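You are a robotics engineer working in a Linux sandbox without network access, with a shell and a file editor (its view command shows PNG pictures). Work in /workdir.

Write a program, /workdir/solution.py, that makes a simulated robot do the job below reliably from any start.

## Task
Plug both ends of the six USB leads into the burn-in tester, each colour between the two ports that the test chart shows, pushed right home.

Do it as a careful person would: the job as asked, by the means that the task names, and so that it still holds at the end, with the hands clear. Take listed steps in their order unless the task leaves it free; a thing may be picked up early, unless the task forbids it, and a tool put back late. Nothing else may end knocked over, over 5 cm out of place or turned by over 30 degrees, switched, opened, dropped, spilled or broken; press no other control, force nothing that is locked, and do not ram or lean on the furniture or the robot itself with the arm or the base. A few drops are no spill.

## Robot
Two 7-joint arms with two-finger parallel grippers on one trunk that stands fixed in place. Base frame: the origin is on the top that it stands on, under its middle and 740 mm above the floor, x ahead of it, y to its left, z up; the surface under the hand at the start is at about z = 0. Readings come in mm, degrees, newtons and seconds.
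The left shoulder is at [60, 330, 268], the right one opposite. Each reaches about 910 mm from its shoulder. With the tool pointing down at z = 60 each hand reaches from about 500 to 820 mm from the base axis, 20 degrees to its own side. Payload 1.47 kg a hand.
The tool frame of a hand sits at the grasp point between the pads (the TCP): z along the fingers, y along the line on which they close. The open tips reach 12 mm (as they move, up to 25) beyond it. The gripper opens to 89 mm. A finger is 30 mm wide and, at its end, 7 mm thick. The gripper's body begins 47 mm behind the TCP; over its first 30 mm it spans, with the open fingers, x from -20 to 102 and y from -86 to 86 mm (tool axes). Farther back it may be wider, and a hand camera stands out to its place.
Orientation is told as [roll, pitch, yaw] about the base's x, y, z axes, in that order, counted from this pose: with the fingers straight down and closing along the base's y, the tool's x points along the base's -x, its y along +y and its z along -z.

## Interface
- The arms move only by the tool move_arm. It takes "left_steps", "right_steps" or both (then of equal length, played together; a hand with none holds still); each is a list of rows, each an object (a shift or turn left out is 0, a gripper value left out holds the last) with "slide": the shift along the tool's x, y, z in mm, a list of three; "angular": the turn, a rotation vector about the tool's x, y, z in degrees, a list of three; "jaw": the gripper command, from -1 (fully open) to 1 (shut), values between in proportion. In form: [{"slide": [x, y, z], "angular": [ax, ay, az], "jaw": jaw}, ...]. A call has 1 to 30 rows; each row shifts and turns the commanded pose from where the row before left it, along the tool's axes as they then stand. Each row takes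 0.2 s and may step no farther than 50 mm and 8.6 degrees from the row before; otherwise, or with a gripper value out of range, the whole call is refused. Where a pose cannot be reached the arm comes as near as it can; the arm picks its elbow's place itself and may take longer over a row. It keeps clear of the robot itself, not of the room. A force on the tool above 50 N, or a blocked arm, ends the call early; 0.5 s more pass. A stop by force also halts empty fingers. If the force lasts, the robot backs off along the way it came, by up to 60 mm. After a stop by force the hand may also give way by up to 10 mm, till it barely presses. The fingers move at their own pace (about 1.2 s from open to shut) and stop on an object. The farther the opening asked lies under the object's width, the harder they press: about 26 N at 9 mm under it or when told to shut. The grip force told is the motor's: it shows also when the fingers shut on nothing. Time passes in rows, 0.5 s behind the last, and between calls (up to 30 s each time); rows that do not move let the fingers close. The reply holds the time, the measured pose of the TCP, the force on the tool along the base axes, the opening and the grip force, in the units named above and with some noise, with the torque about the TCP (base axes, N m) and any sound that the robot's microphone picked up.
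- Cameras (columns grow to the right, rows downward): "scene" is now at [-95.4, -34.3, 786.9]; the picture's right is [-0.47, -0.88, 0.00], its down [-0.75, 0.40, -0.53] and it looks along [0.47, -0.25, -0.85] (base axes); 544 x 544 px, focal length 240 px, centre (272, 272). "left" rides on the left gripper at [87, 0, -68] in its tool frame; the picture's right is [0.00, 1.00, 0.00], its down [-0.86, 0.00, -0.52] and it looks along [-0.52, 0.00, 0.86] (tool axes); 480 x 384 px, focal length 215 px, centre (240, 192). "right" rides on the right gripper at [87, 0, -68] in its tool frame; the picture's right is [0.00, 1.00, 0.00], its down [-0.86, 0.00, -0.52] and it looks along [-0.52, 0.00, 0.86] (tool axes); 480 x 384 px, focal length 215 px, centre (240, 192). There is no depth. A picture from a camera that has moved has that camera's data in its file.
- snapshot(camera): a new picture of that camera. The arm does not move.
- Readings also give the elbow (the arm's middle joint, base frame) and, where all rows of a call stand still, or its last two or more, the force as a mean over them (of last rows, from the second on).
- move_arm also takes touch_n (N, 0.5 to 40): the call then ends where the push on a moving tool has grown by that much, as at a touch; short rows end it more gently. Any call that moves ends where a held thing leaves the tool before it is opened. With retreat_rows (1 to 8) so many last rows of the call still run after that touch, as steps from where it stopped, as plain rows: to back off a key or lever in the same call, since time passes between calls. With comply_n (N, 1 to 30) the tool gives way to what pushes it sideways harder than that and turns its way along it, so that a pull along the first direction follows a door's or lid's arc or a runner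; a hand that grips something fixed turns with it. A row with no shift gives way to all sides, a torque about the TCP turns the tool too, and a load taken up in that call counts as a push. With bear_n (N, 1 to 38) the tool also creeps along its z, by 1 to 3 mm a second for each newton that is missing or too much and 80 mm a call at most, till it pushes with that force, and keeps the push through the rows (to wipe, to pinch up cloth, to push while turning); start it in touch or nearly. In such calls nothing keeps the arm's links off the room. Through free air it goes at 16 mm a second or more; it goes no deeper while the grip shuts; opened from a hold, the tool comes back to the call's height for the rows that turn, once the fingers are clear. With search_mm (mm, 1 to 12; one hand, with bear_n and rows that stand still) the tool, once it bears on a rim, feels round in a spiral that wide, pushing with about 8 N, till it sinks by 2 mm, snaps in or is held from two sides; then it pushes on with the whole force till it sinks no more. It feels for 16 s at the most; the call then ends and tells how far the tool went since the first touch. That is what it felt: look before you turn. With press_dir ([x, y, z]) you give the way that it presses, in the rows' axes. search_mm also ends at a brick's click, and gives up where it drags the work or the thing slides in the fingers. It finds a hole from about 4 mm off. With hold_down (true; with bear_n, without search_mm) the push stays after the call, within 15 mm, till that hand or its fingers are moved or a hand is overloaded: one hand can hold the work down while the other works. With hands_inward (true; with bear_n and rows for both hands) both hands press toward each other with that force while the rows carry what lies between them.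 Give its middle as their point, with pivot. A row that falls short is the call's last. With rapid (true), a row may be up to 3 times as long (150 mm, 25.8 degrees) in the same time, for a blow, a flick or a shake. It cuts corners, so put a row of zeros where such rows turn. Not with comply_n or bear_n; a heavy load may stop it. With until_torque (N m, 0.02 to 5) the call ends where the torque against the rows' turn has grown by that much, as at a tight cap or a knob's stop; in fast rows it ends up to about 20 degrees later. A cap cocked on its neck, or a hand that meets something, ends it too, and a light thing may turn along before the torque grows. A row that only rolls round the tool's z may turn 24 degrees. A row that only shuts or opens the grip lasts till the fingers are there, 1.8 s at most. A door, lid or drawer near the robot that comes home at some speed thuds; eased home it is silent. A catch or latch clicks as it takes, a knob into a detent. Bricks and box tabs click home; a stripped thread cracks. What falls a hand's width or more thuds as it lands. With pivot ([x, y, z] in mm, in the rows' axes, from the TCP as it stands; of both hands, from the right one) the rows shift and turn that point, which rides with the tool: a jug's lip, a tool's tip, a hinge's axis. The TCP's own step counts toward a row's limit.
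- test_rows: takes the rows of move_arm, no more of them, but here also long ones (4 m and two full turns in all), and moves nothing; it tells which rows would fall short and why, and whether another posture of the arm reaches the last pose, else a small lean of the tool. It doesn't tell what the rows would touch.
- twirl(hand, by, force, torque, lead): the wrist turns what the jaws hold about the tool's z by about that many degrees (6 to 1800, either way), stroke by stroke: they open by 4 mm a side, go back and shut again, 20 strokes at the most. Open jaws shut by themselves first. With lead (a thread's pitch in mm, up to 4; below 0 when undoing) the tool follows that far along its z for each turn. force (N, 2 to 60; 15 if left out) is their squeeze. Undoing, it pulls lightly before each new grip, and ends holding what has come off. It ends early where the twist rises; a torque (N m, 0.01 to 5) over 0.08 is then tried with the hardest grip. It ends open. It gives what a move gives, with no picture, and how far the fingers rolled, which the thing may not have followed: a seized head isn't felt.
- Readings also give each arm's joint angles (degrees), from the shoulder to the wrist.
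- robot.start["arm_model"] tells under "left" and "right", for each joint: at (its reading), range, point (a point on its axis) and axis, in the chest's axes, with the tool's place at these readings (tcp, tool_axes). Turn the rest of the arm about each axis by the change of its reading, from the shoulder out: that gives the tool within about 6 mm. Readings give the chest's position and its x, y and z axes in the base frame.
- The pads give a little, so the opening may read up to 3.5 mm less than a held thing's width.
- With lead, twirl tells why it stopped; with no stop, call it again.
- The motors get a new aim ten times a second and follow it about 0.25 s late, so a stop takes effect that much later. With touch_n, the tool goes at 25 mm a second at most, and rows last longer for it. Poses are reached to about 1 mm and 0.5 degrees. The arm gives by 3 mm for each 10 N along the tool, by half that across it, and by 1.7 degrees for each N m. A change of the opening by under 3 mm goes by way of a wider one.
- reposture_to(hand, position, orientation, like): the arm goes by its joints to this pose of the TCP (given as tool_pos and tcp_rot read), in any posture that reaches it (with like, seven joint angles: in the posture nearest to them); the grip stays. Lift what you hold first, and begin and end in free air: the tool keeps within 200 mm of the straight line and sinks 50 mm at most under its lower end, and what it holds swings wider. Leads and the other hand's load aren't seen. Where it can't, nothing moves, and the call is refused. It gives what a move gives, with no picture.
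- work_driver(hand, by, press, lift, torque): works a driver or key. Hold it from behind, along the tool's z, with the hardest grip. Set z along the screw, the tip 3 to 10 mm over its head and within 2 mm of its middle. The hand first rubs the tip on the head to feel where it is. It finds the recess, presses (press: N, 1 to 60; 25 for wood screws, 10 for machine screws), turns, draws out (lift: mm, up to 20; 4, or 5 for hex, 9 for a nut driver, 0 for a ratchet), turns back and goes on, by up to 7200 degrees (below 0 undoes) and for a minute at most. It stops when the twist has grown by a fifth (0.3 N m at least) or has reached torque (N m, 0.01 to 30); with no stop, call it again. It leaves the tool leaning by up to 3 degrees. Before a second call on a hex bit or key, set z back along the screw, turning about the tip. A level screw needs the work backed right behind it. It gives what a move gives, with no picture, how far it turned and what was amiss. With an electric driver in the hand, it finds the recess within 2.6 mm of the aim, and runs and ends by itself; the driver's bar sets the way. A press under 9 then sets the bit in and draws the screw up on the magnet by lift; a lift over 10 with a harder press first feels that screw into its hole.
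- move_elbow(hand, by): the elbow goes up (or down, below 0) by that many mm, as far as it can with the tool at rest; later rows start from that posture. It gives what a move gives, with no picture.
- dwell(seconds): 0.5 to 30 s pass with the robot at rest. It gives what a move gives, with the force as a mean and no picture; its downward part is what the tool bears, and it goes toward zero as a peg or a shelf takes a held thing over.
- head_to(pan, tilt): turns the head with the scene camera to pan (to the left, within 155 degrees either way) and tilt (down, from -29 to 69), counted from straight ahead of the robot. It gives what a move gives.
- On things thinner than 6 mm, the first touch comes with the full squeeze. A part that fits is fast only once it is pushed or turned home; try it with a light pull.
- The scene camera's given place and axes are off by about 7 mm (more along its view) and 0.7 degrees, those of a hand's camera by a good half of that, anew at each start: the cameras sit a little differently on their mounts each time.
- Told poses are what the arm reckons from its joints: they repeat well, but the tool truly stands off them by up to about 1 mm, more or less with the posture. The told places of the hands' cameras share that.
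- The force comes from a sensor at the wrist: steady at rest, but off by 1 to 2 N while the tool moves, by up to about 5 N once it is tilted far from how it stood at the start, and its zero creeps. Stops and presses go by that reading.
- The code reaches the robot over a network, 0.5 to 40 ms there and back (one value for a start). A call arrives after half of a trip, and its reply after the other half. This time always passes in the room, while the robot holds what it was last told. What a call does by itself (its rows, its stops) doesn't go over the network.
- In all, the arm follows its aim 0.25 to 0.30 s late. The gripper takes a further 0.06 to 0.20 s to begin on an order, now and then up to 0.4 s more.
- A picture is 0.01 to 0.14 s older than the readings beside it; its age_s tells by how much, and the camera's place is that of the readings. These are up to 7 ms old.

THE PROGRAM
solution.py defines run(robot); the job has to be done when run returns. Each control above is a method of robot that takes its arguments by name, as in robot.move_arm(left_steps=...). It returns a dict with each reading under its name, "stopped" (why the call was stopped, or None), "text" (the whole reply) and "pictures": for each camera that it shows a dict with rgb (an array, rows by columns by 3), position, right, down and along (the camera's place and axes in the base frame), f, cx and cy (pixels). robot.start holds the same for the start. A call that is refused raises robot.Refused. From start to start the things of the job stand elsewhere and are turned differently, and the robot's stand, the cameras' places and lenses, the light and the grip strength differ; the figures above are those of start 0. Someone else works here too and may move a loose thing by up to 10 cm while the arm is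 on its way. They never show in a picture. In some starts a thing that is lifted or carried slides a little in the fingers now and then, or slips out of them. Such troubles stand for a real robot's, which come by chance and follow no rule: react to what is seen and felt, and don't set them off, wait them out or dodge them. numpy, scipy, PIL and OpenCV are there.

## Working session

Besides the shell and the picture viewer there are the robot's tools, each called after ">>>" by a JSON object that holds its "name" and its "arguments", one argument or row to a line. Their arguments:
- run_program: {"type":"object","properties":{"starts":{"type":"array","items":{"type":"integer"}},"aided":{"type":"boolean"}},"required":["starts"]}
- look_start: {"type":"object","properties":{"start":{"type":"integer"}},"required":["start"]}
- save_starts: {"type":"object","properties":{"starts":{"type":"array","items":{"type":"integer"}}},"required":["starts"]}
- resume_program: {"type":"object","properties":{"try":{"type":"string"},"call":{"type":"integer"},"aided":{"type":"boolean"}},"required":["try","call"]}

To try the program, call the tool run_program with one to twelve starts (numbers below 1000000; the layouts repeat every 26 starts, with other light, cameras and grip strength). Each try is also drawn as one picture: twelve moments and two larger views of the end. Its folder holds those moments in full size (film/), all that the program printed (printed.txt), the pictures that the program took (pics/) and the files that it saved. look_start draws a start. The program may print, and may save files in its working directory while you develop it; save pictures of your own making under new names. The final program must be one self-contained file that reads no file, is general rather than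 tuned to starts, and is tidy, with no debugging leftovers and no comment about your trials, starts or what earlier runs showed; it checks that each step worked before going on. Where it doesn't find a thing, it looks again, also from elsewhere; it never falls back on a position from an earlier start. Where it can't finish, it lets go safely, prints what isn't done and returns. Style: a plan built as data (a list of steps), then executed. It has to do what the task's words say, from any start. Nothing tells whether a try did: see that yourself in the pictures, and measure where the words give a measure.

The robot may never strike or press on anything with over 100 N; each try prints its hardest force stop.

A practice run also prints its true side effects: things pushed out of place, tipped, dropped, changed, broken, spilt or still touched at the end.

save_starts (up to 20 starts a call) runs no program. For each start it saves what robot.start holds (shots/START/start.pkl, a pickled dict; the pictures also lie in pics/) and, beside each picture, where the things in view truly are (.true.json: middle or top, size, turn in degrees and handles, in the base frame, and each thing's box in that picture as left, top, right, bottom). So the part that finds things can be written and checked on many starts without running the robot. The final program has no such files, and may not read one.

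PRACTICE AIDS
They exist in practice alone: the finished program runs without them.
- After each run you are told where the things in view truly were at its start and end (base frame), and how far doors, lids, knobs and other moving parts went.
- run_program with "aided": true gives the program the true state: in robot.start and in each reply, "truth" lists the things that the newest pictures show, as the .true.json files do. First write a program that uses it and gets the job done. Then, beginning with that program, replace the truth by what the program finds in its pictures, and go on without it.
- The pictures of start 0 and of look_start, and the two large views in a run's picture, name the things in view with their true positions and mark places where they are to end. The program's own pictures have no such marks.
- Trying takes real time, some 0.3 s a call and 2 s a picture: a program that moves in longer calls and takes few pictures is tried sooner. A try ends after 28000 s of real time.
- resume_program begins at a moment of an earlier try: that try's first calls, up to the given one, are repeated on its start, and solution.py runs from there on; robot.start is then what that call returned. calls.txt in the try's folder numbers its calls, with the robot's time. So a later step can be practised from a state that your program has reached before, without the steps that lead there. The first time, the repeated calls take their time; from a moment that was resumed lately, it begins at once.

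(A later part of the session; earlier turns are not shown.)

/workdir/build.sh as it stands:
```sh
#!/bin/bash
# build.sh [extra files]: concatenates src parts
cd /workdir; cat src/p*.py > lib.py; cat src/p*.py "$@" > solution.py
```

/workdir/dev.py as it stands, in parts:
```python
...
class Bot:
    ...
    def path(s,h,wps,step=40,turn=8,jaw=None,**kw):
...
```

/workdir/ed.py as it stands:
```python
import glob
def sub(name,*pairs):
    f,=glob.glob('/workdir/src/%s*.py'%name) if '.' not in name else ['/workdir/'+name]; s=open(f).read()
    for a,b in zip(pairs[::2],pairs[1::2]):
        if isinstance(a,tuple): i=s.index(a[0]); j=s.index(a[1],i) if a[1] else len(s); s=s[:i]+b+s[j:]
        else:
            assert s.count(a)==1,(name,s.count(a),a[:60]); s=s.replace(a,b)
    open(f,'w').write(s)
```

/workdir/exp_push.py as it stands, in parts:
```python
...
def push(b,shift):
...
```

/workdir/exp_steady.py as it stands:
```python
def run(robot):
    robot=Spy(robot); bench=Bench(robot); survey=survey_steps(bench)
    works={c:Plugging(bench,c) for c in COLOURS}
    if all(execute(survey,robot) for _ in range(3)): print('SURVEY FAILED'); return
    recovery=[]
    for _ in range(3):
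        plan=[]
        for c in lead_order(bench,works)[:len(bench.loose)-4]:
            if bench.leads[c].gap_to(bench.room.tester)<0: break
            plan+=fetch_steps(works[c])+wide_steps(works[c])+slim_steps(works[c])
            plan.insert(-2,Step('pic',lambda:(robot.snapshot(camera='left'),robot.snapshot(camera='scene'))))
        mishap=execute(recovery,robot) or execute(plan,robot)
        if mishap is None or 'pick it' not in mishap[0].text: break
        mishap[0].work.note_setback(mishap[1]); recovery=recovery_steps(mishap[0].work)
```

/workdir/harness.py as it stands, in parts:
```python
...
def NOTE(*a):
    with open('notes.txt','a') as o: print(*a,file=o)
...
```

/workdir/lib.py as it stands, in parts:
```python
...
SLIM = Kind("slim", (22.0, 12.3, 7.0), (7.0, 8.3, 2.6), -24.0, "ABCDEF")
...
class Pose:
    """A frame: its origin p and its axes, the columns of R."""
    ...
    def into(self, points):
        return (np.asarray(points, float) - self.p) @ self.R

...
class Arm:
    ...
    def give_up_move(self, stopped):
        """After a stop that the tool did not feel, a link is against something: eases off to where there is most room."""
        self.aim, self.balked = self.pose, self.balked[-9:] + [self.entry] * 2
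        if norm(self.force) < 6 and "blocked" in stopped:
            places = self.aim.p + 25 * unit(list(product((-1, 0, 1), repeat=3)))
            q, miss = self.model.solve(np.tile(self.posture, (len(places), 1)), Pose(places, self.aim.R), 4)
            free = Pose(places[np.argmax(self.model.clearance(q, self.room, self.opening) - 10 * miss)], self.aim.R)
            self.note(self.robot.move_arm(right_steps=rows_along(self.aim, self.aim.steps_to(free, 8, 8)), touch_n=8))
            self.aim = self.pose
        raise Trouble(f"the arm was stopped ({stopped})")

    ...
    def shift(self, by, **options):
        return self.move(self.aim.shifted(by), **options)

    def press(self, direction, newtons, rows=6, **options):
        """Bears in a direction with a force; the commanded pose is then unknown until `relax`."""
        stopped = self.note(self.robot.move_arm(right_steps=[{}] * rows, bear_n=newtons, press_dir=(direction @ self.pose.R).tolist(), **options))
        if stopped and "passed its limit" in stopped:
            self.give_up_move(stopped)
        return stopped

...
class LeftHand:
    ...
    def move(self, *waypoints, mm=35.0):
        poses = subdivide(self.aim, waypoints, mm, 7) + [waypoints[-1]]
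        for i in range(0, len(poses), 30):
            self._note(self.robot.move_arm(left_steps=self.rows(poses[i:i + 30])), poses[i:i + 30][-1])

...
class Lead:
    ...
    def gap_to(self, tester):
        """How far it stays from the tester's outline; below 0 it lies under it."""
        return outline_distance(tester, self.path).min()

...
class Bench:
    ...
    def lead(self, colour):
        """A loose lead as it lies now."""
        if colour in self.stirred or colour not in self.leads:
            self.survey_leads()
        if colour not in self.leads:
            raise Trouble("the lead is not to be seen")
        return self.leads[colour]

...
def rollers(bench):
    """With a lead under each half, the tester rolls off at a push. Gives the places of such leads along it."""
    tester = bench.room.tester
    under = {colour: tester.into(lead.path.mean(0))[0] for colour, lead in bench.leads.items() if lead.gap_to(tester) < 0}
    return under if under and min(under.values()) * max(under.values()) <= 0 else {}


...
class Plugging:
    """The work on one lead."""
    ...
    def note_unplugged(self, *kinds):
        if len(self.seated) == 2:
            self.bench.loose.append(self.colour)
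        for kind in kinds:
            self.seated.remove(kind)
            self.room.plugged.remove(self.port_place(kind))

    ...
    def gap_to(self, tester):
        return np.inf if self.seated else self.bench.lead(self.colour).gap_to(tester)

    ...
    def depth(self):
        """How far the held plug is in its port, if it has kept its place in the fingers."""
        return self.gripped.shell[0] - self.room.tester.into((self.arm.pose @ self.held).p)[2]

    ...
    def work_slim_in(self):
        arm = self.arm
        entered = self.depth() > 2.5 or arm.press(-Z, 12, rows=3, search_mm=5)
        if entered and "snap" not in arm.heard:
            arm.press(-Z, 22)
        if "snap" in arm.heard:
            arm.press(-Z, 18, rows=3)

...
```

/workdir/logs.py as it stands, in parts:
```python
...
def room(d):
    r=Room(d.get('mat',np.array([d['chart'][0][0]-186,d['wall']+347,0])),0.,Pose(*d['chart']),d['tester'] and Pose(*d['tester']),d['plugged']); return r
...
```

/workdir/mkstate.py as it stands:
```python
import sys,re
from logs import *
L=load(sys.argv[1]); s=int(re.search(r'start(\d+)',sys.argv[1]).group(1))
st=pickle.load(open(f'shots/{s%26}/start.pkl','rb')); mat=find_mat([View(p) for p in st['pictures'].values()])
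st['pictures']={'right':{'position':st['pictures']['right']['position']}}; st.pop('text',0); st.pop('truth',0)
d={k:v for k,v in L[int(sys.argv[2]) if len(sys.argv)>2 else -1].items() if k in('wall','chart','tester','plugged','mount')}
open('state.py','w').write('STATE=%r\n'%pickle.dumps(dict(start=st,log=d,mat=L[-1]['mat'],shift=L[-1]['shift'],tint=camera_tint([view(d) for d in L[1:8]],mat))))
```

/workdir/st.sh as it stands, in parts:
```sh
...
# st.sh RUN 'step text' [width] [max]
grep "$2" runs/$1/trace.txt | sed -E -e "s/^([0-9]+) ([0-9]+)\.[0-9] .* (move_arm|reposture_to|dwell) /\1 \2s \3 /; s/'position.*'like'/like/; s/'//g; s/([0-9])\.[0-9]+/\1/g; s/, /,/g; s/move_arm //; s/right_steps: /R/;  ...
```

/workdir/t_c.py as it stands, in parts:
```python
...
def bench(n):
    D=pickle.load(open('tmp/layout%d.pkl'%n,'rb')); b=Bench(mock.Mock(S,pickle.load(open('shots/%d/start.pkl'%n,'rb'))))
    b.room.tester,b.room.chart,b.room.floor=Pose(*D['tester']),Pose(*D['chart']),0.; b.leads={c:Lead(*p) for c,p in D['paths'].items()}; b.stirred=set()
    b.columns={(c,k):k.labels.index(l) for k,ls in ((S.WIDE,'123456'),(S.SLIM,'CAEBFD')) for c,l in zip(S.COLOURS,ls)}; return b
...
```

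>>> {"name": "run_program", "arguments": {
  "starts": [435,383,305,208,300],
  "aided": true
}}

```text
start 435: the program ran to its end; ended at 367 s after 194 calls; force stops 0; side effects: lt green c is still touched; lt green lead is still touched; picture: runs/054_start435/film.png
truly, at the start (base frame, mm): red usb lead middle [319.0, -332.0, 2.0]; red wide plug middle [461.0, -333.0, 5.0], turned -90.0 degrees; red slim plug middle [180.0, -332.0, 4.0], turned -90.0 degrees; yellow usb lead middle [390.0, -614.0, 2.0]; yellow wide plug middle [532.0, -606.0, 4.0], turned -87.0 degrees; yellow slim plug middle [250.0, -621.0, 4.0], turned -87.0 degrees; green usb lead middle [272.0, -210.0, 3.0]; green wide plug middle [414.0, -207.0, 5.0], turned -90.0 degrees; green slim plug middle [132.0, -215.0, 4.0], turned -88.0 degrees; blue usb lead middle [281.0, -593.0, 2.0]; blue wide plug middle [423.0, -579.0, 4.0], turned -84.0 degrees; blue slim plug middle [142.0, -606.0, 4.0], turned -84.0 degrees; white usb lead middle [318.0, -223.0, 2.0]; white wide plug middle [447.0, -162.0, 4.0], turned -65.0 degrees; white slim plug middle [192.0, -282.0, 4.0], turned -65.0 degrees; black usb lead middle [345.0, -448.0, 2.0]
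truly, at the end (base frame, mm): red usb lead middle [319.0, -332.0, 2.0]; red wide plug middle [461.0, -326.0, 5.0], turned -82.0 degrees; yellow usb lead middle [390.0, -614.0, 2.0]; yellow slim plug middle [250.0, -621.0, 4.0], turned -87.0 degrees; green usb lead middle [388.0, -384.0, 127.0]; green wide plug middle [403.0, -326.0, 58.0], turned -87.0 degrees; green slim plug middle [375.0, -405.0, 76.0], turned -86.0 degrees; blue usb lead middle [281.0, -593.0, 2.0]; blue wide plug middle [423.0, -579.0, 4.0], turned -84.0 degrees; blue slim plug middle [142.0, -606.0, 4.0], turned -84.0 degrees; white usb lead middle [318.0, -222.0, 2.0]; white slim plug middle [192.0, -282.0, 4.0], turned -65.0 degrees; black usb lead middle [346.0, -446.0, 2.0]; black wide plug middle [482.0, -440.0, 5.0], turned -99.0 degrees; black slim plug middle [209.0, -453.0, 4.0], turned -90.0 degrees; burn-in tester middle [380.0, -346.0, 26.0], turned -86.0 degrees
green lead: push the slim plug home: the slim plug turned in the fingers 193

start 383: the program ran to its end; ended at 354 s after 189 calls; force stops 0; side effects: lt green c is still touched; lt green lead is still touched; picture: runs/054_start383/film.png
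truly, at the start (base frame, mm): red usb lead middle [319.0, -332.0, 2.0]; red wide plug middle [462.0, -333.0, 5.0], turned -90.0 degrees; red slim plug middle [180.0, -332.0, 4.0], turned -90.0 degrees; yellow usb lead middle [390.0, -614.0, 2.0]; yellow wide plug middle [532.0, -606.0, 4.0], turned -87.0 degrees; yellow slim plug middle [251.0, -621.0, 4.0], turned -87.0 degrees; green usb lead middle [272.0, -210.0, 3.0]; green wide plug middle [414.0, -207.0, 5.0], turned -90.0 degrees; green slim plug middle [132.0, -215.0, 4.0], turned -88.0 degrees; blue usb lead middle [281.0, -593.0, 2.0]; blue wide plug middle [423.0, -579.0, 4.0], turned -84.0 degrees; blue slim plug middle [143.0, -606.0, 4.0], turned -84.0 degrees; white usb lead middle [318.0, -223.0, 2.0]; white wide plug middle [447.0, -161.0, 4.0], turned -65.0 degrees; white slim plug middle [192.0, -282.0, 4.0], turned -65.0 degrees; black usb lead middle [345.0, -448.0, 2.0]
truly, at the end (base frame, mm): red usb lead middle [319.0, -332.0, 2.0]; red wide plug middle [462.0, -328.0, 4.0], turned -86.0 degrees; yellow usb lead middle [390.0, -614.0, 2.0]; yellow slim plug middle [251.0, -621.0, 4.0], turned -87.0 degrees; green usb lead middle [382.0, -400.0, 131.0]; green wide plug middle [410.0, -355.0, 58.0], turned -87.0 degrees; green slim plug middle [366.0, -433.0, 75.0], turned -89.0 degrees; blue usb lead middle [281.0, -593.0, 2.0]; blue wide plug middle [423.0, -579.0, 4.0], turned -84.0 degrees; blue slim plug middle [143.0, -606.0, 4.0], turned -84.0 degrees; white usb lead middle [317.0, -221.0, 2.0]; white wide plug middle [447.0, -161.0, 4.0], turned -65.0 degrees; white slim plug middle [192.0, -282.0, 4.0], turned -65.0 degrees; black usb lead middle [345.0, -448.0, 2.0]; black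 wide plug middle [488.0, -445.0, 5.0], turned -89.0 degrees; black slim plug middle [206.0, -450.0, 4.0], turned -89.0 degrees
green lead: push the slim plug home: the slim plug turned in the fingers 188

start 305: the program ran to its end; ended at 537 s after 305 calls; force stops 0; side effects: lt tester is still touched; lt white c is still touched; picture: runs/054_start305/film.png
truly, at the start (base frame, mm): red usb lead middle [319.0, -332.0, 2.0]; red wide plug middle [461.0, -333.0, 5.0], turned -90.0 degrees; red slim plug middle [180.0, -332.0, 4.0], turned -90.0 degrees; yellow usb lead middle [390.0, -614.0, 2.0]; yellow wide plug middle [532.0, -606.0, 4.0], turned -87.0 degrees; yellow slim plug middle [250.0, -621.0, 4.0], turned -87.0 degrees; green usb lead middle [272.0, -210.0, 3.0]; green wide plug middle [414.0, -207.0, 5.0], turned -90.0 degrees; blue usb lead middle [281.0, -593.0, 2.0]; blue wide plug middle [423.0, -579.0, 4.0], turned -84.0 degrees; blue slim plug middle [142.0, -606.0, 4.0], turned -84.0 degrees; white usb lead middle [318.0, -223.0, 2.0]; white wide plug middle [447.0, -162.0, 4.0], turned -65.0 degrees; white slim plug middle [192.0, -282.0, 4.0], turned -65.0 degrees; black usb lead middle [345.0, -448.0, 2.0]; black wide plug middle [488.0, -446.0, 4.0], turned -89.0 degrees
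truly, at the end (base frame, mm): red usb lead middle [319.0, -333.0, 2.0]; red wide plug middle [461.0, -333.0, 5.0], turned -90.0 degrees; red slim plug middle [180.0, -332.0, 4.0], turned -90.0 degrees; yellow usb lead middle [390.0, -614.0, 2.0]; yellow slim plug middle [250.0, -621.0, 4.0], turned -87.0 degrees; green usb lead middle [388.0, -396.0, 129.0]; green wide plug middle [396.0, -348.0, 58.0], turned -93.0 degrees; green slim plug middle [343.0, -422.0, 59.0], turned -92.0 degrees; blue usb lead middle [281.0, -593.0, 2.0]; blue wide plug middle [423.0, -579.0, 4.0], turned -84.0 degrees; blue slim plug middle [142.0, -606.0, 4.0], turned -84.0 degrees; white usb lead middle [387.0, -468.0, 133.0]; white wide plug middle [391.0, -425.0, 58.0], turned -94.0 degrees; white slim plug middle [339.0, -491.0, 69.0], turned -94.0 degrees; black usb lead middle [345.0, -448.0, 2.0]; black wide plug middle [488.0, -446.0, 4.0], turned -89.0 degrees
white lead: push the slim plug home: the slim plug turned in the fingers 302

start 208: the program ran to its end; ended at 269 s after 156 calls; force stops 0; side effects: lt white c is still touched; lt white lead is still touched; picture: runs/054_start208/film.png
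truly, at the start (base frame, mm): red usb lead middle [333.0, -276.0, 2.0]; red wide plug middle [476.0, -279.0, 4.0], turned -91.0 degrees; red slim plug middle [194.0, -273.0, 4.0], turned -91.0 degrees; yellow usb lead middle [441.0, -594.0, 2.0]; yellow wide plug middle [578.0, -554.0, 4.0], turned -74.0 degrees; yellow slim plug middle [307.0, -633.0, 4.0], turned -74.0 degrees; green usb lead middle [303.0, -37.0, 2.0]; green wide plug middle [431.0, -99.0, 4.0], turned -116.0 degrees; green slim plug middle [177.0, 23.0, 4.0], turned -116.0 degrees; blue usb lead middle [310.0, -527.0, 2.0]; blue wide plug middle [443.0, -478.0, 4.0], turned -70.0 degrees; blue slim plug middle [179.0, -576.0, 4.0], turned -70.0 degrees; white usb lead middle [319.0, -139.0, 2.0]; white wide plug middle [460.0, -161.0, 4.0], turned -99.0 degrees; white slim plug middle [182.0, -117.0, 4.0], turned -99.0 degrees; black usb lead middle [309.0, -385.0, 2.0]
truly, at the end (base frame, mm): red usb lead middle [333.0, -276.0, 2.0]; red wide plug middle [475.0, -279.0, 4.0], turned -92.0 degrees; red slim plug middle [193.0, -273.0, 4.0], turned -92.0 degrees; yellow usb lead middle [441.0, -594.0, 2.0]; yellow wide plug middle [578.0, -554.0, 4.0], turned -74.0 degrees; yellow slim plug middle [307.0, -633.0, 4.0], turned -74.0 degrees; green usb lead middle [303.0, -37.0, 2.0]; green slim plug middle [177.0, 23.0, 4.0], turned -116.0 degrees; blue usb lead middle [310.0, -527.0, 2.0]; blue wide plug middle [443.0, -478.0, 4.0], turned -70.0 degrees; blue slim plug middle [179.0, -576.0, 4.0], turned -70.0 degrees; white usb lead middle [357.0, -370.0, 134.0]; white wide plug middle [373.0, -347.0, 58.0], turned -92.0 degrees; white slim plug middle [340.0, -385.0, 77.0], turned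 -91.0 degrees; black usb lead middle [307.0, -374.0, 2.0]; black wide plug middle [443.0, -339.0, 5.0], turned -71.0 degrees
white lead: push the slim plug home: the slim plug turned in the fingers 156

start 300: the program ran to its end; ended at 303 s after 169 calls; force stops 0; side effects: none; picture: runs/054_start300/film.png
truly, at the start (base frame, mm): red usb lead middle [335.0, -251.0, 2.0]; red wide plug middle [477.0, -255.0, 5.0], turned -91.0 degrees; red slim plug middle [195.0, -247.0, 4.0], turned -92.0 degrees; yellow usb lead middle [339.0, -544.0, 2.0]; yellow wide plug middle [482.0, -543.0, 4.0], turned -90.0 degrees; green usb lead middle [396.0, -72.0, 2.0]; green wide plug middle [539.0, -73.0, 4.0], turned -91.0 degrees; green slim plug middle [257.0, -70.0, 4.0], turned -91.0 degrees; blue wide plug middle [369.0, -613.0, 4.0], turned -86.0 degrees; white usb lead middle [396.0, -121.0, 2.0]; white wide plug middle [539.0, -116.0, 4.0], turned -88.0 degrees; white slim plug middle [257.0, -126.0, 4.0], turned -88.0 degrees; black usb lead middle [333.0, -411.0, 2.0]; black wide plug middle [471.0, -447.0, 4.0], turned -105.0 degrees; black slim plug middle [198.0, -376.0, 4.0], turned -105.0 degrees; test chart middle [618.0, -366.0, 133.0], turned -90.0 degrees
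truly, at the end (base frame, mm): red usb lead middle [333.0, -255.0, 2.0]; red wide plug middle [475.0, -272.0, 4.0], turned -103.0 degrees; red slim plug middle [194.0, -247.0, 4.0], turned -92.0 degrees; yellow usb lead middle [339.0, -544.0, 2.0]; yellow slim plug middle [200.0, -545.0, 4.0], turned -90.0 degrees; green usb lead middle [396.0, -72.0, 2.0]; green wide plug middle [539.0, -73.0, 4.0], turned -91.0 degrees; green slim plug middle [257.0, -70.0, 4.0], turned -91.0 degrees; blue usb lead middle [227.0, -623.0, 2.0]; blue wide plug middle [369.0, -613.0, 4.0], turned -86.0 degrees; blue slim plug middle [88.0, -633.0, 4.0], turned -86.0 degrees; white usb lead middle [381.0, -367.0, 137.0]; white wide plug middle [401.0, -351.0, 59.0], turned -103.0 degrees; white slim plug middle [344.0, -377.0, 61.0], turned -103.0 degrees; black usb lead middle [346.0, -391.0, 3.0]; black wide plug middle [449.0, -444.0, 10.0], turned 133.0 degrees
```

```bash
cd /workdir; for d in runs/054*; do echo $d; grep -e steady -e bear -e " slim " -e " wide " $d/notes.txt; done
```

```text
runs/054_start208
white wide 1.2 12.9 ['snap'] [-0.2  2.9]
steady white 27 True 3 3
bear [-2.2  5.6 12.1] [ 0.6 -0.7  7.4]
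white slim 0.7 2.8 [''] [-16.2  -3.2]
white slim -0.4 4.1 [''] [ 7.5 -3.7]
white slim 4.0 9.8 [''] [-2.9  4.5]
white slim 5.7 13.4 [''] [ 0.4 -2.3]
runs/054_start300
white wide 3.1 11.2 ['snap'] [ 0.  -0.9]
steady white 27 True 6 6
bear [-3.3  5.3 11.6] [ 0.7 -0.1  6.4]
white slim -3.8 -3.0 [''] [-10.5  -2. ]
white slim -3.3 -2.4 [''] [-4.3  1.2]
white slim -2.0 3.6 ['snap'] [-1. -2.]
runs/054_start305
green wide 3.6 12.8 ['snap'] [0.3 0.9]
steady green 27 True 8 8
bear [-2.4  5.4 10.5] [ 0.6 -0.2  7.5]
green slim -0.2 5.9 ['snap'] [-6.8 -5.9]
white wide 3.8 15.4 ['snap'] [ 5.2 -6.2]
steady white 27 True 12 12
bear [-1.5  4.1 10.1] [ 0.6 -0.7  8.3]
white slim -1.0 15.5 [''] [-2.9 -0.2]
runs/054_start383
green wide 3.5 12.2 ['snap'] [-0.2  0. ]
steady green 27 True 9 9
bear [-2.3  5.6 11.7] [ 1.2 -1.2  9.4]
green slim -1.1 1.5 [''] [-12.7  -4.8]
green slim 0.5 6.0 [''] [0.6 0.8]
green slim 5.1 13.4 [''] [-1.   2.6]
runs/054_start435
green wide 4.1 12.5 ['snap'] [0.3 1.5]
steady green 27 True 9 9
bear [-2.   5.1 10.2] [ 0.4 -0.2  7. ]
green slim -2.9 -0.9 [''] [ 2.7 -6.2]
green slim -0.7 3.0 [''] [1.6 1.6]
green slim 2.8 9.4 [''] [-1.2  2.3]
green slim 5.9 13.3 [''] [-1.3 -1.9]
```

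```bash
cd /workdir && awk '$1>=158 && $1<=193' runs/054_start435/trace.txt | sed -E "s/^([0-9]+) [0-9.]+ .* (move_arm|reposture_to) /\1 /; s/ q \[[^]]*\]//; s/stopped in row . \(right hand\)://; s/the commanded pose[^{]*//; s/'//g; s/right_steps/R/; s/left_steps/L/; s/the right tool went since the first touch//" | cut -c1-260; python - <<'P'
import cv2,glob,numpy as np
fs=sorted(glob.glob('runs/054_start435/pics/*_right.png')+glob.glob('runs/054_start435/pics/*_left.png'),key=lambda f:int(f.split('/')[-1].split('_')[0]))[-6:]
ims=[]
for f in fs:
    im=cv2.imread(f); cv2.putText(im,f.split('/')[-1],(3,14),0,.5,(255,0,255),1); ims.append(im)
cv2.imwrite('tmp/b.png',np.vstack([np.hstack(ims[i:i+3]) for i in range(0,6,3)]))
P
```

```text
158 {L: 2} -> [315.5, -463.9, 121.6] [-0.3, 14.5, 178.1] F [0.5, 0.0, -0.2] w 12.5 L [365.8, -293.7, 76.9] [0.3, 0.2, -0.1] 0.0 [49, 42, 16, 94, 10, 24, 48]   
159 {L: 2} -> [315.5, -463.9, 121.6] [-0.3, 14.5, 178.1] F [0.6, -0.2, -0.3] w 12.5 L [366.1, -293.7, 75.3] [0.0, 1.1, 2.4] 0.0 [49, 42, 16, 94, 10, 23, 48]   
160 {L: 2} -> [315.5, -463.9, 121.6] [-0.3, 14.5, 178.1] F [0.6, -0.2, -0.6] w 12.5 L [366.4, -294.1, 75.1] [-1.3, 3.6, 6.5] 0.0 [49, 42, 16, 94, 10, 23, 48]   
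161 {L: 2} -> [315.5, -463.9, 121.7] [-0.3, 14.5, 178.1] F [0.6, -0.1, -0.4] w 12.5 L [366.3, -294.1, 75.0] [-1.8, 5.5, 10.2] 0.0 [49, 42, 16, 94, 10, 23, 48]   
164 {R: 6} -> [324.6, -464.8, 97.7] [-0.3, 14.5, 178.1] F [0.69, -0.15, -0.26] w 12.5   
166 {R: 5, touch_n: 4.0} -> [325.0, -465.0, 95.5] [-0.3, 14.5, 178.2] F [0.4, 0.1, 0.3] w 12.5   the force on the tool changed by as much as was asked; 
167 {R: 3, bear_n: 12.0, search_mm: 5.0} -> [330.5, -467.7, 93.3] [-0.4, 15.2, -179.6] F [1.03, 2.36, 7.51] w 12.8   {: [4.6, -3.0, -1.4]}
168 {R: 2} -> [330.4, -468.2, 93.7] [-0.3, 14.7, -179.6] F [0.5, 1.3, 2.6] w 12.8   
169 {R: 1} -> [329.2, -467.7, 95.0] [-0.2, 14.5, -179.6] F [0.4, -0.1, -0.3] w 12.8   
170 {R: 4} -> [324.0, -464.8, 96.1] [-0.2, 14.5, 178.4] F [0.4, 0.02, -0.31] w 12.8   
172 {R: 8} -> [341.7, -417.3, 97.2] [-0.2, 14.4, 176.2] F [0.5, -0.06, -0.39] w 12.8   
173 {R: 5, touch_n: 4.0} -> [342.3, -417.8, 93.8] [-0.2, 14.5, 176.2] F [0.4, 0.3, 0.8] w 12.8   the force on the tool changed by as much as was asked; 
174 {R: 3, bear_n: 12.0, search_mm: 5.0} -> [340.4, -418.7, 89.9] [-0.1, 15.7, 175.5] F [0.07, 0.56, 7.56] w 12.5   {: [-2.0, -1.2, -3.4]}
175 {R: 2} -> [340.3, -417.5, 90.0] [-0.1, 15.6, 175.8] F [0.5, -2.4, 4.2] w 12.5   
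176 {R: 2} -> [339.7, -416.5, 90.0] [-0.2, 15.5, 175.9] F [1.2, -1.3, 2.3] w 12.5   
177 {R: 2} -> [339.9, -415.5, 96.2] [-0.3, 15.3, 176.0] F [0.3, 0.2, -0.5] w 12.5   
178 {R: 4} -> [338.5, -416.4, 96.9] [-0.6, 14.6, 176.0] F [0.43, 0.07, -0.43] w 12.5   
180 {R: 5} -> [344.0, -404.5, 97.1] [-0.4, 14.5, 179.9] F [0.45, -0.03, -0.3] w 12.5   
181 {R: 5, touch_n: 4.0} -> [344.2, -404.8, 90.4] [-0.4, 14.5, 179.9] F [0.0, 0.4, 0.7] w 12.5   the force on the tool changed by as much as was asked; 
182 {R: 6, bear_n: 22.0} -> [345.6, -404.7, 83.6] [-0.4, 15.4, -180.0] F [-4.12, 2.05, 15.45] w 12.5   
183 {R: 2} -> [344.5, -404.9, 83.8] [-0.1, 15.0, -179.9] F [0.0, 0.5, 5.0] w 12.5   
184 {R: 2} -> [344.3, -404.8, 83.9] [-0.1, 14.8, -179.9] F [0.8, -0.1, 2.8] w 12.5   
185 {R: 3} -> [343.0, -404.5, 96.6] [-0.1, 14.5, -179.9] F [0.5, -0.2, -0.4] w 12.5   
186 {R: 4} -> [351.7, -405.2, 97.0] [-0.1, 14.6, 179.5] F [0.41, 0.05, -0.34] w 12.5   
188 {R: 4} -> [356.3, -406.0, 96.9] [-0.4, 14.2, -176.5] F [0.2, 0.02, -0.18] w 12.5   
189 {R: 6, touch_n: 4.0} -> [356.8, -405.8, 87.1] [-0.4, 14.2, -176.5] F [0.1, -0.1, -0.2] w 12.5   
190 {R: 6, bear_n: 22.0} -> [355.7, -405.2, 79.7] [-0.4, 14.2, -176.5] F [-8.06, 1.7, 17.29] w 12.5   
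191 {R: 2} -> [355.7, -405.3, 79.8] [-0.3, 14.4, -176.5] F [-4.4, 0.3, 9.7] w 12.5   
192 {R: 2} -> [355.4, -405.2, 79.7] [-0.4, 14.2, -176.5] F [0.4, -0.1, 0.2] w 12.5   
193 {R: 4} -> [355.4, -405.9, 97.0] [-0.4, 14.2, -176.5] F [-0.1, -0.1, -0.7] w 12.5   
```

View /workdir/tmp/b.png

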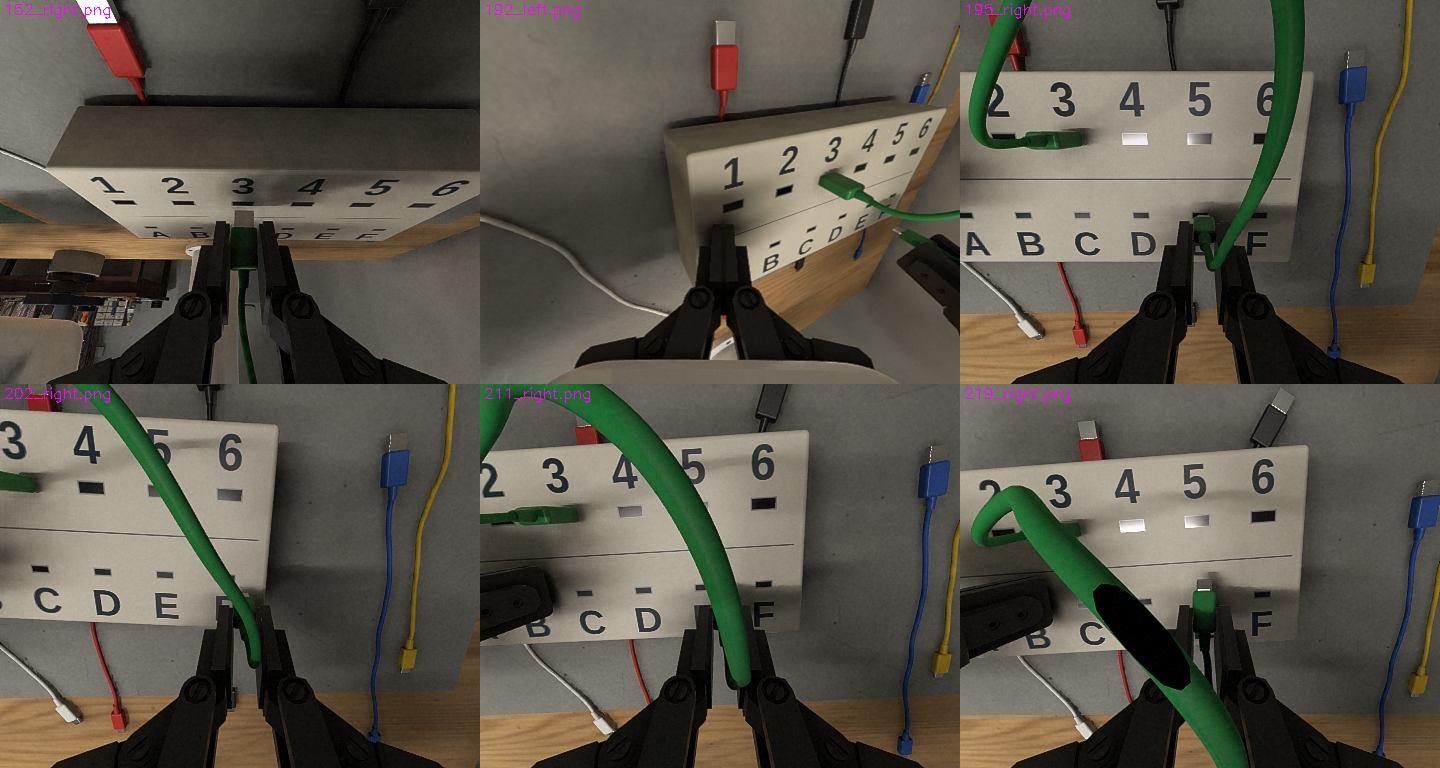

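```bash
cd /workdir && export OMP_NUM_THREADS=1 OPENBLAS_NUM_THREADS=1; cp -r src tmp/src_054; cp tmp/src_053/* src/; python - <<'P'
from ed import sub
sub('p8c',"""        self.wanted_gap = 0    # between the lead and the tester
""","""        self.caught = False    # whether the lead has ever failed to come along
""",
"""    def port(self, kind, room=None):
""",'''    @property
    def wanted_gap(self):
        """Between the lead and the tester, whose edge may still pinch a lead that has lain under it."""
        return 10 if self.caught else 5 * (self.colour in self.bench.trapped and not self.setbacks)

    def port(self, kind, room=None):
''',
"""        if isinstance(trouble, Caught):
            self.wanted_gap = 10.0
""","""        self.caught |= isinstance(trouble, Caught)
""",
"np.array([self.wanted_gap + 15, 28])","np.array([15 + 10 * self.caught, 28])")
sub('p7',"""self.leads, self.decoys), set()
""","""self.leads, self.decoys), set()
        self.trapped |= {colour for colour, lead in self.leads.items() if lead.gap_to(self.room.tester) < 0}
""","""        self.decoys = {colour""","""        self.trapped = set()    # those that have been seen under the tester
        self.decoys = {colour""")
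P
cat exp_search.py | cut -c1-200; cat exp_peck.py | cut -c1-200; grep -h "slim plug home.*search_mm" runs/*/trace.txt | grep -o "'bear_n': [0-9.]*, 'search_mm': [0-9.]*" | sort | uniq -c | sort -rn | head
```

```text
def run(robot):
    b=resumed(robot); arm=b.arm; w=Plugging(b,'yellow'); b.home=b.room.tester
    arm.shift(6*Z,mm=3,settle=2)
    def T():
        v=arm.look(); t=TRUTH['burn-in tester']; k=b.room.tester; b.track_tester([v],0.1); return np.r_[k.into(b.room.tester.out((-57,24,0)))[:2]-(-57,24),t['centre'],t['yaw']]
    held=squared(arm.pose.inverse()@(w.port(WIDE)@Pose(-17*X)),False); print(T())
    def above(h,y=0,z=0): return w.port(WIDE)@Pose((-h,y,z))@held.inverse()
    for off,n,mm in (((0,-12),5,5),((0,-12),3,2),((0,-12),12,2),((0,-12),12,5),((0,1.5),4,3),((1.5,0),4,3),((0,-1.5),4,3),((-1.5,1),4,3),((0,2.5),3,3),((1,-2),3,3),((0,1.5),12,5),((0,-1.5),12,5)):
        arm.move(above(17,*off),mm=12,settle=3); un=arm.force
        arm.move(above(6,*off),mm=2,touch=3); p=arm.pose.p; t=arm.reply['time_s']; arm.heard=''
        s=arm.press(-Z,n,rows=3,search_mm=mm); r=(round(arm.reply['time_s']-t,1),p[2],arm.pose.p-p,arm.force-un,arm.heard,(s or '')[30:60])
        arm.relax(un); arm.shift((p[2]+6-arm.pose.p[2])*Z,mm=3,settle=2); print(off,n,mm,*r,T())
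_take=Plugging.take_slim; CNT=[0]
def _t(w):
    _take(w); CNT[0]+=1; rng=np.random.default_rng(int(abs(w.arm.mount[0])*1e4)+CNT[0]); a=rng.uniform(0,6.28); e=np.array([0,2.2*np.cos(a),3*np.sin(a)])
    w.held=w.held@Pose(-e); w.plain=(CNT[0]+int(abs(w.arm.mount[0])*1e4))%2; NOTE('INJ',e,'plain' if w.plain else 'search',w.bench.tester_rolls)
Plugging.take_slim=_t
def _in(w):
    arm=w.arm; t=arm.robot.t; T=w.room.tester
    if w.plain: arm.press(-Z,12,rows=4); entered=w.depth()>3
    else: entered=w.depth()>2.5 or arm.press(-Z,12,rows=3,search_mm=1.5)
    NOTE('   peck %.1fs d%.1f'%(arm.robot.t-t,w.depth()),[arm.heard],bool(entered),T.p)
    if entered and 'snap' not in arm.heard: arm.press(-Z,20,rows=3)
    if 'snap' in arm.heard: arm.press(-Z,18,rows=3)
Plugging.work_slim_in=_in
class Done(Exception): pass
def move_tester(*a): raise Done
def _un(*a): raise Done
Plugging.unplug=_un
_run=run
def run(robot):
    try: _run(robot)
    except Done: pass
    546 'bear_n': 12.0, 'search_mm': 5.0
     43 'bear_n': 3.5, 'search_mm': 5.0
     18 'bear_n': 3.8, 'search_mm': 5.0
     17 'bear_n': 3.6, 'search_mm': 5.0
     12 'bear_n': 3.7, 'search_mm': 5.0
      5 'bear_n': 4.1, 'search_mm': 5.0
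      5 'bear_n': 12.0, 'search_mm': 1.5
      4 'bear_n': 4.0, 'search_mm': 5.0
      3 'bear_n': 4.2, 'search_mm': 5.0
      3 'bear_n': 3.9, 'search_mm': 5.0
```

```bash
cd /workdir && python - <<'P'
import glob,re,numpy as np
out=[]
for f in sorted(glob.glob('runs/04[5-8]*/trace.txt')+glob.glob('runs/050*/trace.txt')):
    L=int(re.search(r'start(\d+)',f).group(1))%26; prev=None; slid=False
    for l in open(f):
        if 'hands_inward' in l: slid=True
        t=float(l.split()[1])
        if 'search_mm' in l:
            m=re.search(r"first touch': (\[.*?\])",l); k='slim' if 'slim plug home' in l else 'wide'
            if m: out.append((k,L in(0,14,19) and not slid,t-prev,*eval(m.group(1)),'snap' in l))
        prev=t
for k in ('slim','wide'):
  for r in (False,True):
    A=np.array([o[2:] for o in out if o[0]==k and o[1]==r],float); print(k,'rollers' if r else 'firm',len(A),'dur',np.percentile(A[:,0],[10,25,50,75,90]).round(1),'x',np.percentile(A[:,1],[10,50,90]).round(1),'y',np.percentile(A[:,2],[10,50,90]).round(1),'z',np.percentile(A[:,3],[10,50,90]).round(1),'snap',A[:,4].mean().round(2))
P
```

```text
slim firm 333 dur [ 3.2  3.9  5.3  7.8 16.9] x [-1.7 -0.2  1.5] y [-1.3  0.1  1.2] z [-6.4 -4.7 -1.3] snap 0.73
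slim rollers 68 dur [ 3.2  3.8  6.2 15.9 17.2] x [-1.7  1.2  4.9] y [-4.7  0.6  3.7] z [-6.4 -4.3  0. ] snap 0.49
wide firm 325 dur [ 5.4  6.5  8.7 14.4 17.1] x [-2.   0.1  1.9] y [-1.3  0.1  1.5] z [-5.7 -3.4 -2. ] snap 0.0
wide rollers 57 dur [ 6.2  9.5 12.3 16.8 17.2] x [-5.  -1.9  0.8] y [-1.7 -0.1  1.8] z [-6.2 -3.9 -2.3] snap 0.0
```

```bash
cd /workdir && export OMP_NUM_THREADS=1 OPENBLAS_NUM_THREADS=1; cp -r src tmp/src_gap; python - <<'P'
from ed import sub
sub('p8a',"""def raised_ends(bench, goal):
""",'''def rollers(bench):
    """With a lead under each half, the tester rolls off at a push. Gives the places of such leads along it."""
    tester = bench.room.tester
    under = {colour: tester.into(lead.path.mean(0))[0] for colour, lead in bench.leads.items() if lead.gap_to(tester) < 0}
    return under if under and min(under.values()) * max(under.values()) <= 0 else {}


def raised_ends(bench, goal):
''')
sub('p9','''    """With a lead under each half, the tester rolls off at a push. Gives one of these leads and those in the way of freeing it."""
    tester = bench.room.tester
    under = {colour: tester.into(lead.path.mean(0))[0] for colour, lead in bench.leads.items() if lead.gap_to(tester) < 0}
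    if not under or min(under.values()) * max(under.values()) > 0:
        return set()
    beside = tester @''','''    """One of the leads on which the tester rolls, and those in the way of freeing it."""
    under = rollers(bench)
    if not under:
        return set()
    beside = bench.room.tester @''')
sub('p8c','''    def work_wide_in(self, unloaded):
        """Seeks the port lightly, since a harder push on its rim would drag the tester about."""
        arm, rim = self.arm, min(self.depth(), 2)
        if arm.press(-Z, 3.5 + max(unloaded[2], 0), rows=3, search_mm=5) or self.depth() > rim + 2.5:
''','''    def seek_lightly(self, unloaded):
        """Feels for the port without dragging the tester about. Tells whether the plug has entered."""
        rim = min(self.depth(), 2)
        return self.arm.press(-Z, 3.5 + max(unloaded[2], 0), rows=3, search_mm=5) or self.depth() > rim + 2.5

    def work_wide_in(self, unloaded):
        arm = self.arm
        if self.seek_lightly(unloaded):
''',
'''    def work_slim_in(self):
        arm = self.arm
        entered = self.depth() > 2.5 or arm.press(-Z, 12, rows=3, search_mm=5)
''','''    def work_slim_in(self, unloaded):
        arm = self.arm
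        entered = self.depth() > 2.5 or (self.seek_lightly(unloaded) if rollers(self.bench) else arm.press(-Z, 12, rows=3, search_mm=5))
''',"self.work_slim_in()","self.work_slim_in(unloaded)")
P
cat > exp_light.py <<'P'
class Again(Exception): pass
_push=Plugging.push_home
def _ph(w,kind):
    if kind is SLIM:
        rng=np.random.default_rng(int(abs(w.arm.mount[0])*1e4)); held=w.held
        def no(o): raise Again
        for i in range(2):
            w.release=no
            try: _push(w,kind)
            except Again:
                w.note_unplugged(kind); w.arm.aim=w.arm.pose; w.arm.shift(16*Z,mm=2)
                w.held=held@Pose((0,*rng.uniform(-1.2,1.2,2))); NOTE(' again slim ',w.room.tester.p)
            finally: del w.release
    _push(w,kind)
Plugging.push_home=_ph
P
sed -i "/plan.insert/d" exp_steady.py; ./build.sh harness.py exp_light.py exp_steady.py; python -c "import solution"
```

```text
(no output)
```

>>> {"name": "run_program", "arguments": {
  "starts": [435,383,305,208],
  "aided": true
}}

```text
start 435: the program ran to its end; ended at 317 s after 173 calls; force stops 0; side effects: lt green c is still touched; lt green lead is still touched; picture: runs/055_start435/film.png
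truly, at the start (base frame, mm): red usb lead middle [319.0, -332.0, 2.0]; red wide plug middle [461.0, -333.0, 5.0], turned -90.0 degrees; red slim plug middle [180.0, -332.0, 4.0], turned -90.0 degrees; yellow usb lead middle [390.0, -614.0, 2.0]; yellow wide plug middle [532.0, -606.0, 4.0], turned -87.0 degrees; yellow slim plug middle [250.0, -621.0, 4.0], turned -87.0 degrees; green usb lead middle [272.0, -210.0, 3.0]; green wide plug middle [414.0, -207.0, 5.0], turned -90.0 degrees; green slim plug middle [132.0, -215.0, 4.0], turned -88.0 degrees; blue usb lead middle [281.0, -593.0, 2.0]; blue wide plug middle [423.0, -579.0, 4.0], turned -84.0 degrees; blue slim plug middle [142.0, -606.0, 4.0], turned -84.0 degrees; white usb lead middle [318.0, -223.0, 2.0]; white wide plug middle [447.0, -162.0, 4.0], turned -65.0 degrees; white slim plug middle [192.0, -282.0, 4.0], turned -65.0 degrees; black usb lead middle [345.0, -448.0, 2.0]
truly, at the end (base frame, mm): red usb lead middle [319.0, -332.0, 2.0]; red wide plug middle [461.0, -333.0, 5.0], turned -90.0 degrees; red slim plug middle [180.0, -332.0, 4.0], turned -90.0 degrees; yellow usb lead middle [390.0, -614.0, 2.0]; yellow wide plug middle [532.0, -606.0, 4.0], turned -87.0 degrees; yellow slim plug middle [250.0, -621.0, 4.0], turned -87.0 degrees; green usb lead middle [378.0, -424.0, 131.0]; green wide plug middle [402.0, -379.0, 58.0], turned -89.0 degrees; green slim plug middle [364.0, -458.0, 76.0], turned -89.0 degrees; blue usb lead middle [281.0, -593.0, 2.0]; blue wide plug middle [423.0, -579.0, 4.0], turned -84.0 degrees; white usb lead middle [317.0, -222.0, 2.0]; white wide plug middle [447.0, -162.0, 4.0], turned -66.0 degrees; white slim plug middle [192.0, -282.0, 4.0],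 turned -65.0 degrees; black usb lead middle [345.0, -448.0, 2.0]; black wide plug middle [488.0, -446.0, 5.0], turned -89.0 degrees
green lead: push the slim plug home: the slim plug turned in the fingers 172

start 383: the program ran to its end; ended at 322 s after 171 calls; force stops 0; side effects: lt green c is still touched; lt green lead is still touched; picture: runs/055_start383/film.png
truly, at the start (base frame, mm): red usb lead middle [319.0, -332.0, 2.0]; red wide plug middle [462.0, -333.0, 5.0], turned -90.0 degrees; red slim plug middle [180.0, -332.0, 4.0], turned -90.0 degrees; yellow usb lead middle [390.0, -614.0, 2.0]; yellow wide plug middle [532.0, -606.0, 4.0], turned -87.0 degrees; yellow slim plug middle [251.0, -621.0, 4.0], turned -87.0 degrees; green usb lead middle [272.0, -210.0, 3.0]; green wide plug middle [414.0, -207.0, 5.0], turned -90.0 degrees; green slim plug middle [132.0, -215.0, 4.0], turned -88.0 degrees; blue usb lead middle [281.0, -593.0, 2.0]; blue wide plug middle [423.0, -579.0, 4.0], turned -84.0 degrees; blue slim plug middle [143.0, -606.0, 4.0], turned -84.0 degrees; white usb lead middle [318.0, -223.0, 2.0]; white wide plug middle [447.0, -161.0, 4.0], turned -65.0 degrees; white slim plug middle [192.0, -282.0, 4.0], turned -65.0 degrees; black usb lead middle [345.0, -448.0, 2.0]
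truly, at the end (base frame, mm): red usb lead middle [319.0, -332.0, 2.0]; red wide plug middle [462.0, -333.0, 5.0], turned -90.0 degrees; yellow usb lead middle [390.0, -614.0, 2.0]; yellow slim plug middle [251.0, -621.0, 4.0], turned -87.0 degrees; green usb lead middle [379.0, -432.0, 130.0]; green wide plug middle [407.0, -383.0, 58.0], turned -91.0 degrees; green slim plug middle [361.0, -460.0, 75.0], turned -92.0 degrees; blue usb lead middle [281.0, -593.0, 2.0]; blue wide plug middle [423.0, -579.0, 4.0], turned -84.0 degrees; white usb lead middle [317.0, -221.0, 2.0]; white wide plug middle [447.0, -161.0, 4.0], turned -66.0 degrees; white slim plug middle [192.0, -282.0, 4.0], turned -65.0 degrees; black usb lead middle [345.0, -448.0, 2.0]; black wide plug middle [488.0, -445.0, 5.0], turned -89.0 degrees; black slim plug middle [206.0, -450.0, 4.0], turned -89.0 degrees; burn-in tester middle [383.0, -402.0, 26.0], turned -91.0 degrees
green lead: push the slim plug home: the slim plug turned in the fingers 171

start 305: the program ran to its end; ended at 411 s after 213 calls; force stops 0; side effects: lt green c is still touched; lt green lead is still touched; picture: runs/055_start305/film.png
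truly, at the start (base frame, mm): red usb lead middle [319.0, -332.0, 2.0]; red wide plug middle [461.0, -333.0, 5.0], turned -90.0 degrees; red slim plug middle [180.0, -332.0, 4.0], turned -90.0 degrees; yellow usb lead middle [390.0, -614.0, 2.0]; yellow wide plug middle [532.0, -606.0, 4.0], turned -87.0 degrees; yellow slim plug middle [250.0, -621.0, 4.0], turned -87.0 degrees; green usb lead middle [272.0, -210.0, 3.0]; green wide plug middle [414.0, -207.0, 5.0], turned -90.0 degrees; blue usb lead middle [281.0, -593.0, 2.0]; blue wide plug middle [423.0, -579.0, 4.0], turned -84.0 degrees; blue slim plug middle [142.0, -606.0, 4.0], turned -84.0 degrees; white usb lead middle [318.0, -223.0, 2.0]; white wide plug middle [447.0, -162.0, 4.0], turned -65.0 degrees; white slim plug middle [192.0, -282.0, 4.0], turned -65.0 degrees; black usb lead middle [345.0, -448.0, 2.0]; black wide plug middle [488.0, -446.0, 4.0], turned -89.0 degrees
truly, at the end (base frame, mm): red usb lead middle [319.0, -332.0, 2.0]; red wide plug middle [461.0, -325.0, 4.0], turned -80.0 degrees; red slim plug middle [180.0, -332.0, 4.0], turned -90.0 degrees; yellow usb lead middle [390.0, -614.0, 2.0]; yellow slim plug middle [250.0, -621.0, 4.0], turned -87.0 degrees; green usb lead middle [398.0, -411.0, 134.0]; green wide plug middle [414.0, -366.0, 58.0], turned -80.0 degrees; green slim plug middle [384.0, -448.0, 77.0], turned -82.0 degrees; blue usb lead middle [281.0, -593.0, 2.0]; blue wide plug middle [423.0, -579.0, 4.0], turned -84.0 degrees; white usb lead middle [317.0, -221.0, 2.0]; white wide plug middle [447.0, -162.0, 4.0], turned -65.0 degrees; white slim plug middle [192.0, -282.0, 4.0], turned -65.0 degrees; black usb lead middle [344.0, -448.0, 2.0]; black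 wide plug middle [487.0, -446.0, 5.0], turned -89.0 degrees; black slim plug middle [205.0, -450.0, 4.0], turned -90.0 degrees
green lead: push the slim plug home: the slim plug turned in the fingers 212

start 208: the program ran to its end; ended at 484 s after 252 calls; force stops 0; side effects: none; picture: runs/055_start208/film.png
truly, at the start (base frame, mm): red usb lead middle [333.0, -276.0, 2.0]; red wide plug middle [476.0, -279.0, 4.0], turned -91.0 degrees; red slim plug middle [194.0, -273.0, 4.0], turned -91.0 degrees; yellow usb lead middle [441.0, -594.0, 2.0]; yellow wide plug middle [578.0, -554.0, 4.0], turned -74.0 degrees; yellow slim plug middle [307.0, -633.0, 4.0], turned -74.0 degrees; green usb lead middle [303.0, -37.0, 2.0]; green wide plug middle [431.0, -99.0, 4.0], turned -116.0 degrees; green slim plug middle [177.0, 23.0, 4.0], turned -116.0 degrees; blue usb lead middle [310.0, -527.0, 2.0]; blue wide plug middle [443.0, -478.0, 4.0], turned -70.0 degrees; blue slim plug middle [179.0, -576.0, 4.0], turned -70.0 degrees; white usb lead middle [319.0, -139.0, 2.0]; white wide plug middle [460.0, -161.0, 4.0], turned -99.0 degrees; white slim plug middle [182.0, -117.0, 4.0], turned -99.0 degrees; black usb lead middle [309.0, -385.0, 2.0]
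truly, at the end (base frame, mm): red usb lead middle [333.0, -276.0, 2.0]; red wide plug middle [476.0, -279.0, 5.0], turned -91.0 degrees; red slim plug middle [194.0, -272.0, 4.0], turned -91.0 degrees; yellow usb lead middle [441.0, -594.0, 2.0]; yellow wide plug middle [578.0, -554.0, 4.0], turned -74.0 degrees; yellow slim plug middle [307.0, -633.0, 4.0], turned -74.0 degrees; green usb lead middle [381.0, -349.0, 132.0]; green wide plug middle [398.0, -309.0, 58.0], turned -98.0 degrees; green slim plug middle [338.0, -376.0, 59.0], turned -98.0 degrees; blue usb lead middle [310.0, -527.0, 2.0]; blue wide plug middle [443.0, -478.0, 4.0], turned -70.0 degrees; blue slim plug middle [179.0, -576.0, 4.0], turned -70.0 degrees; white usb lead middle [371.0, -403.0, 135.0]; white wide plug middle [386.0, -384.0, 58.0], turned -99.0 degrees; white slim plug middle [331.0, -414.0, 59.0], turned -99.0 degrees; black usb lead middle [307.0, -385.0, 2.0]
```

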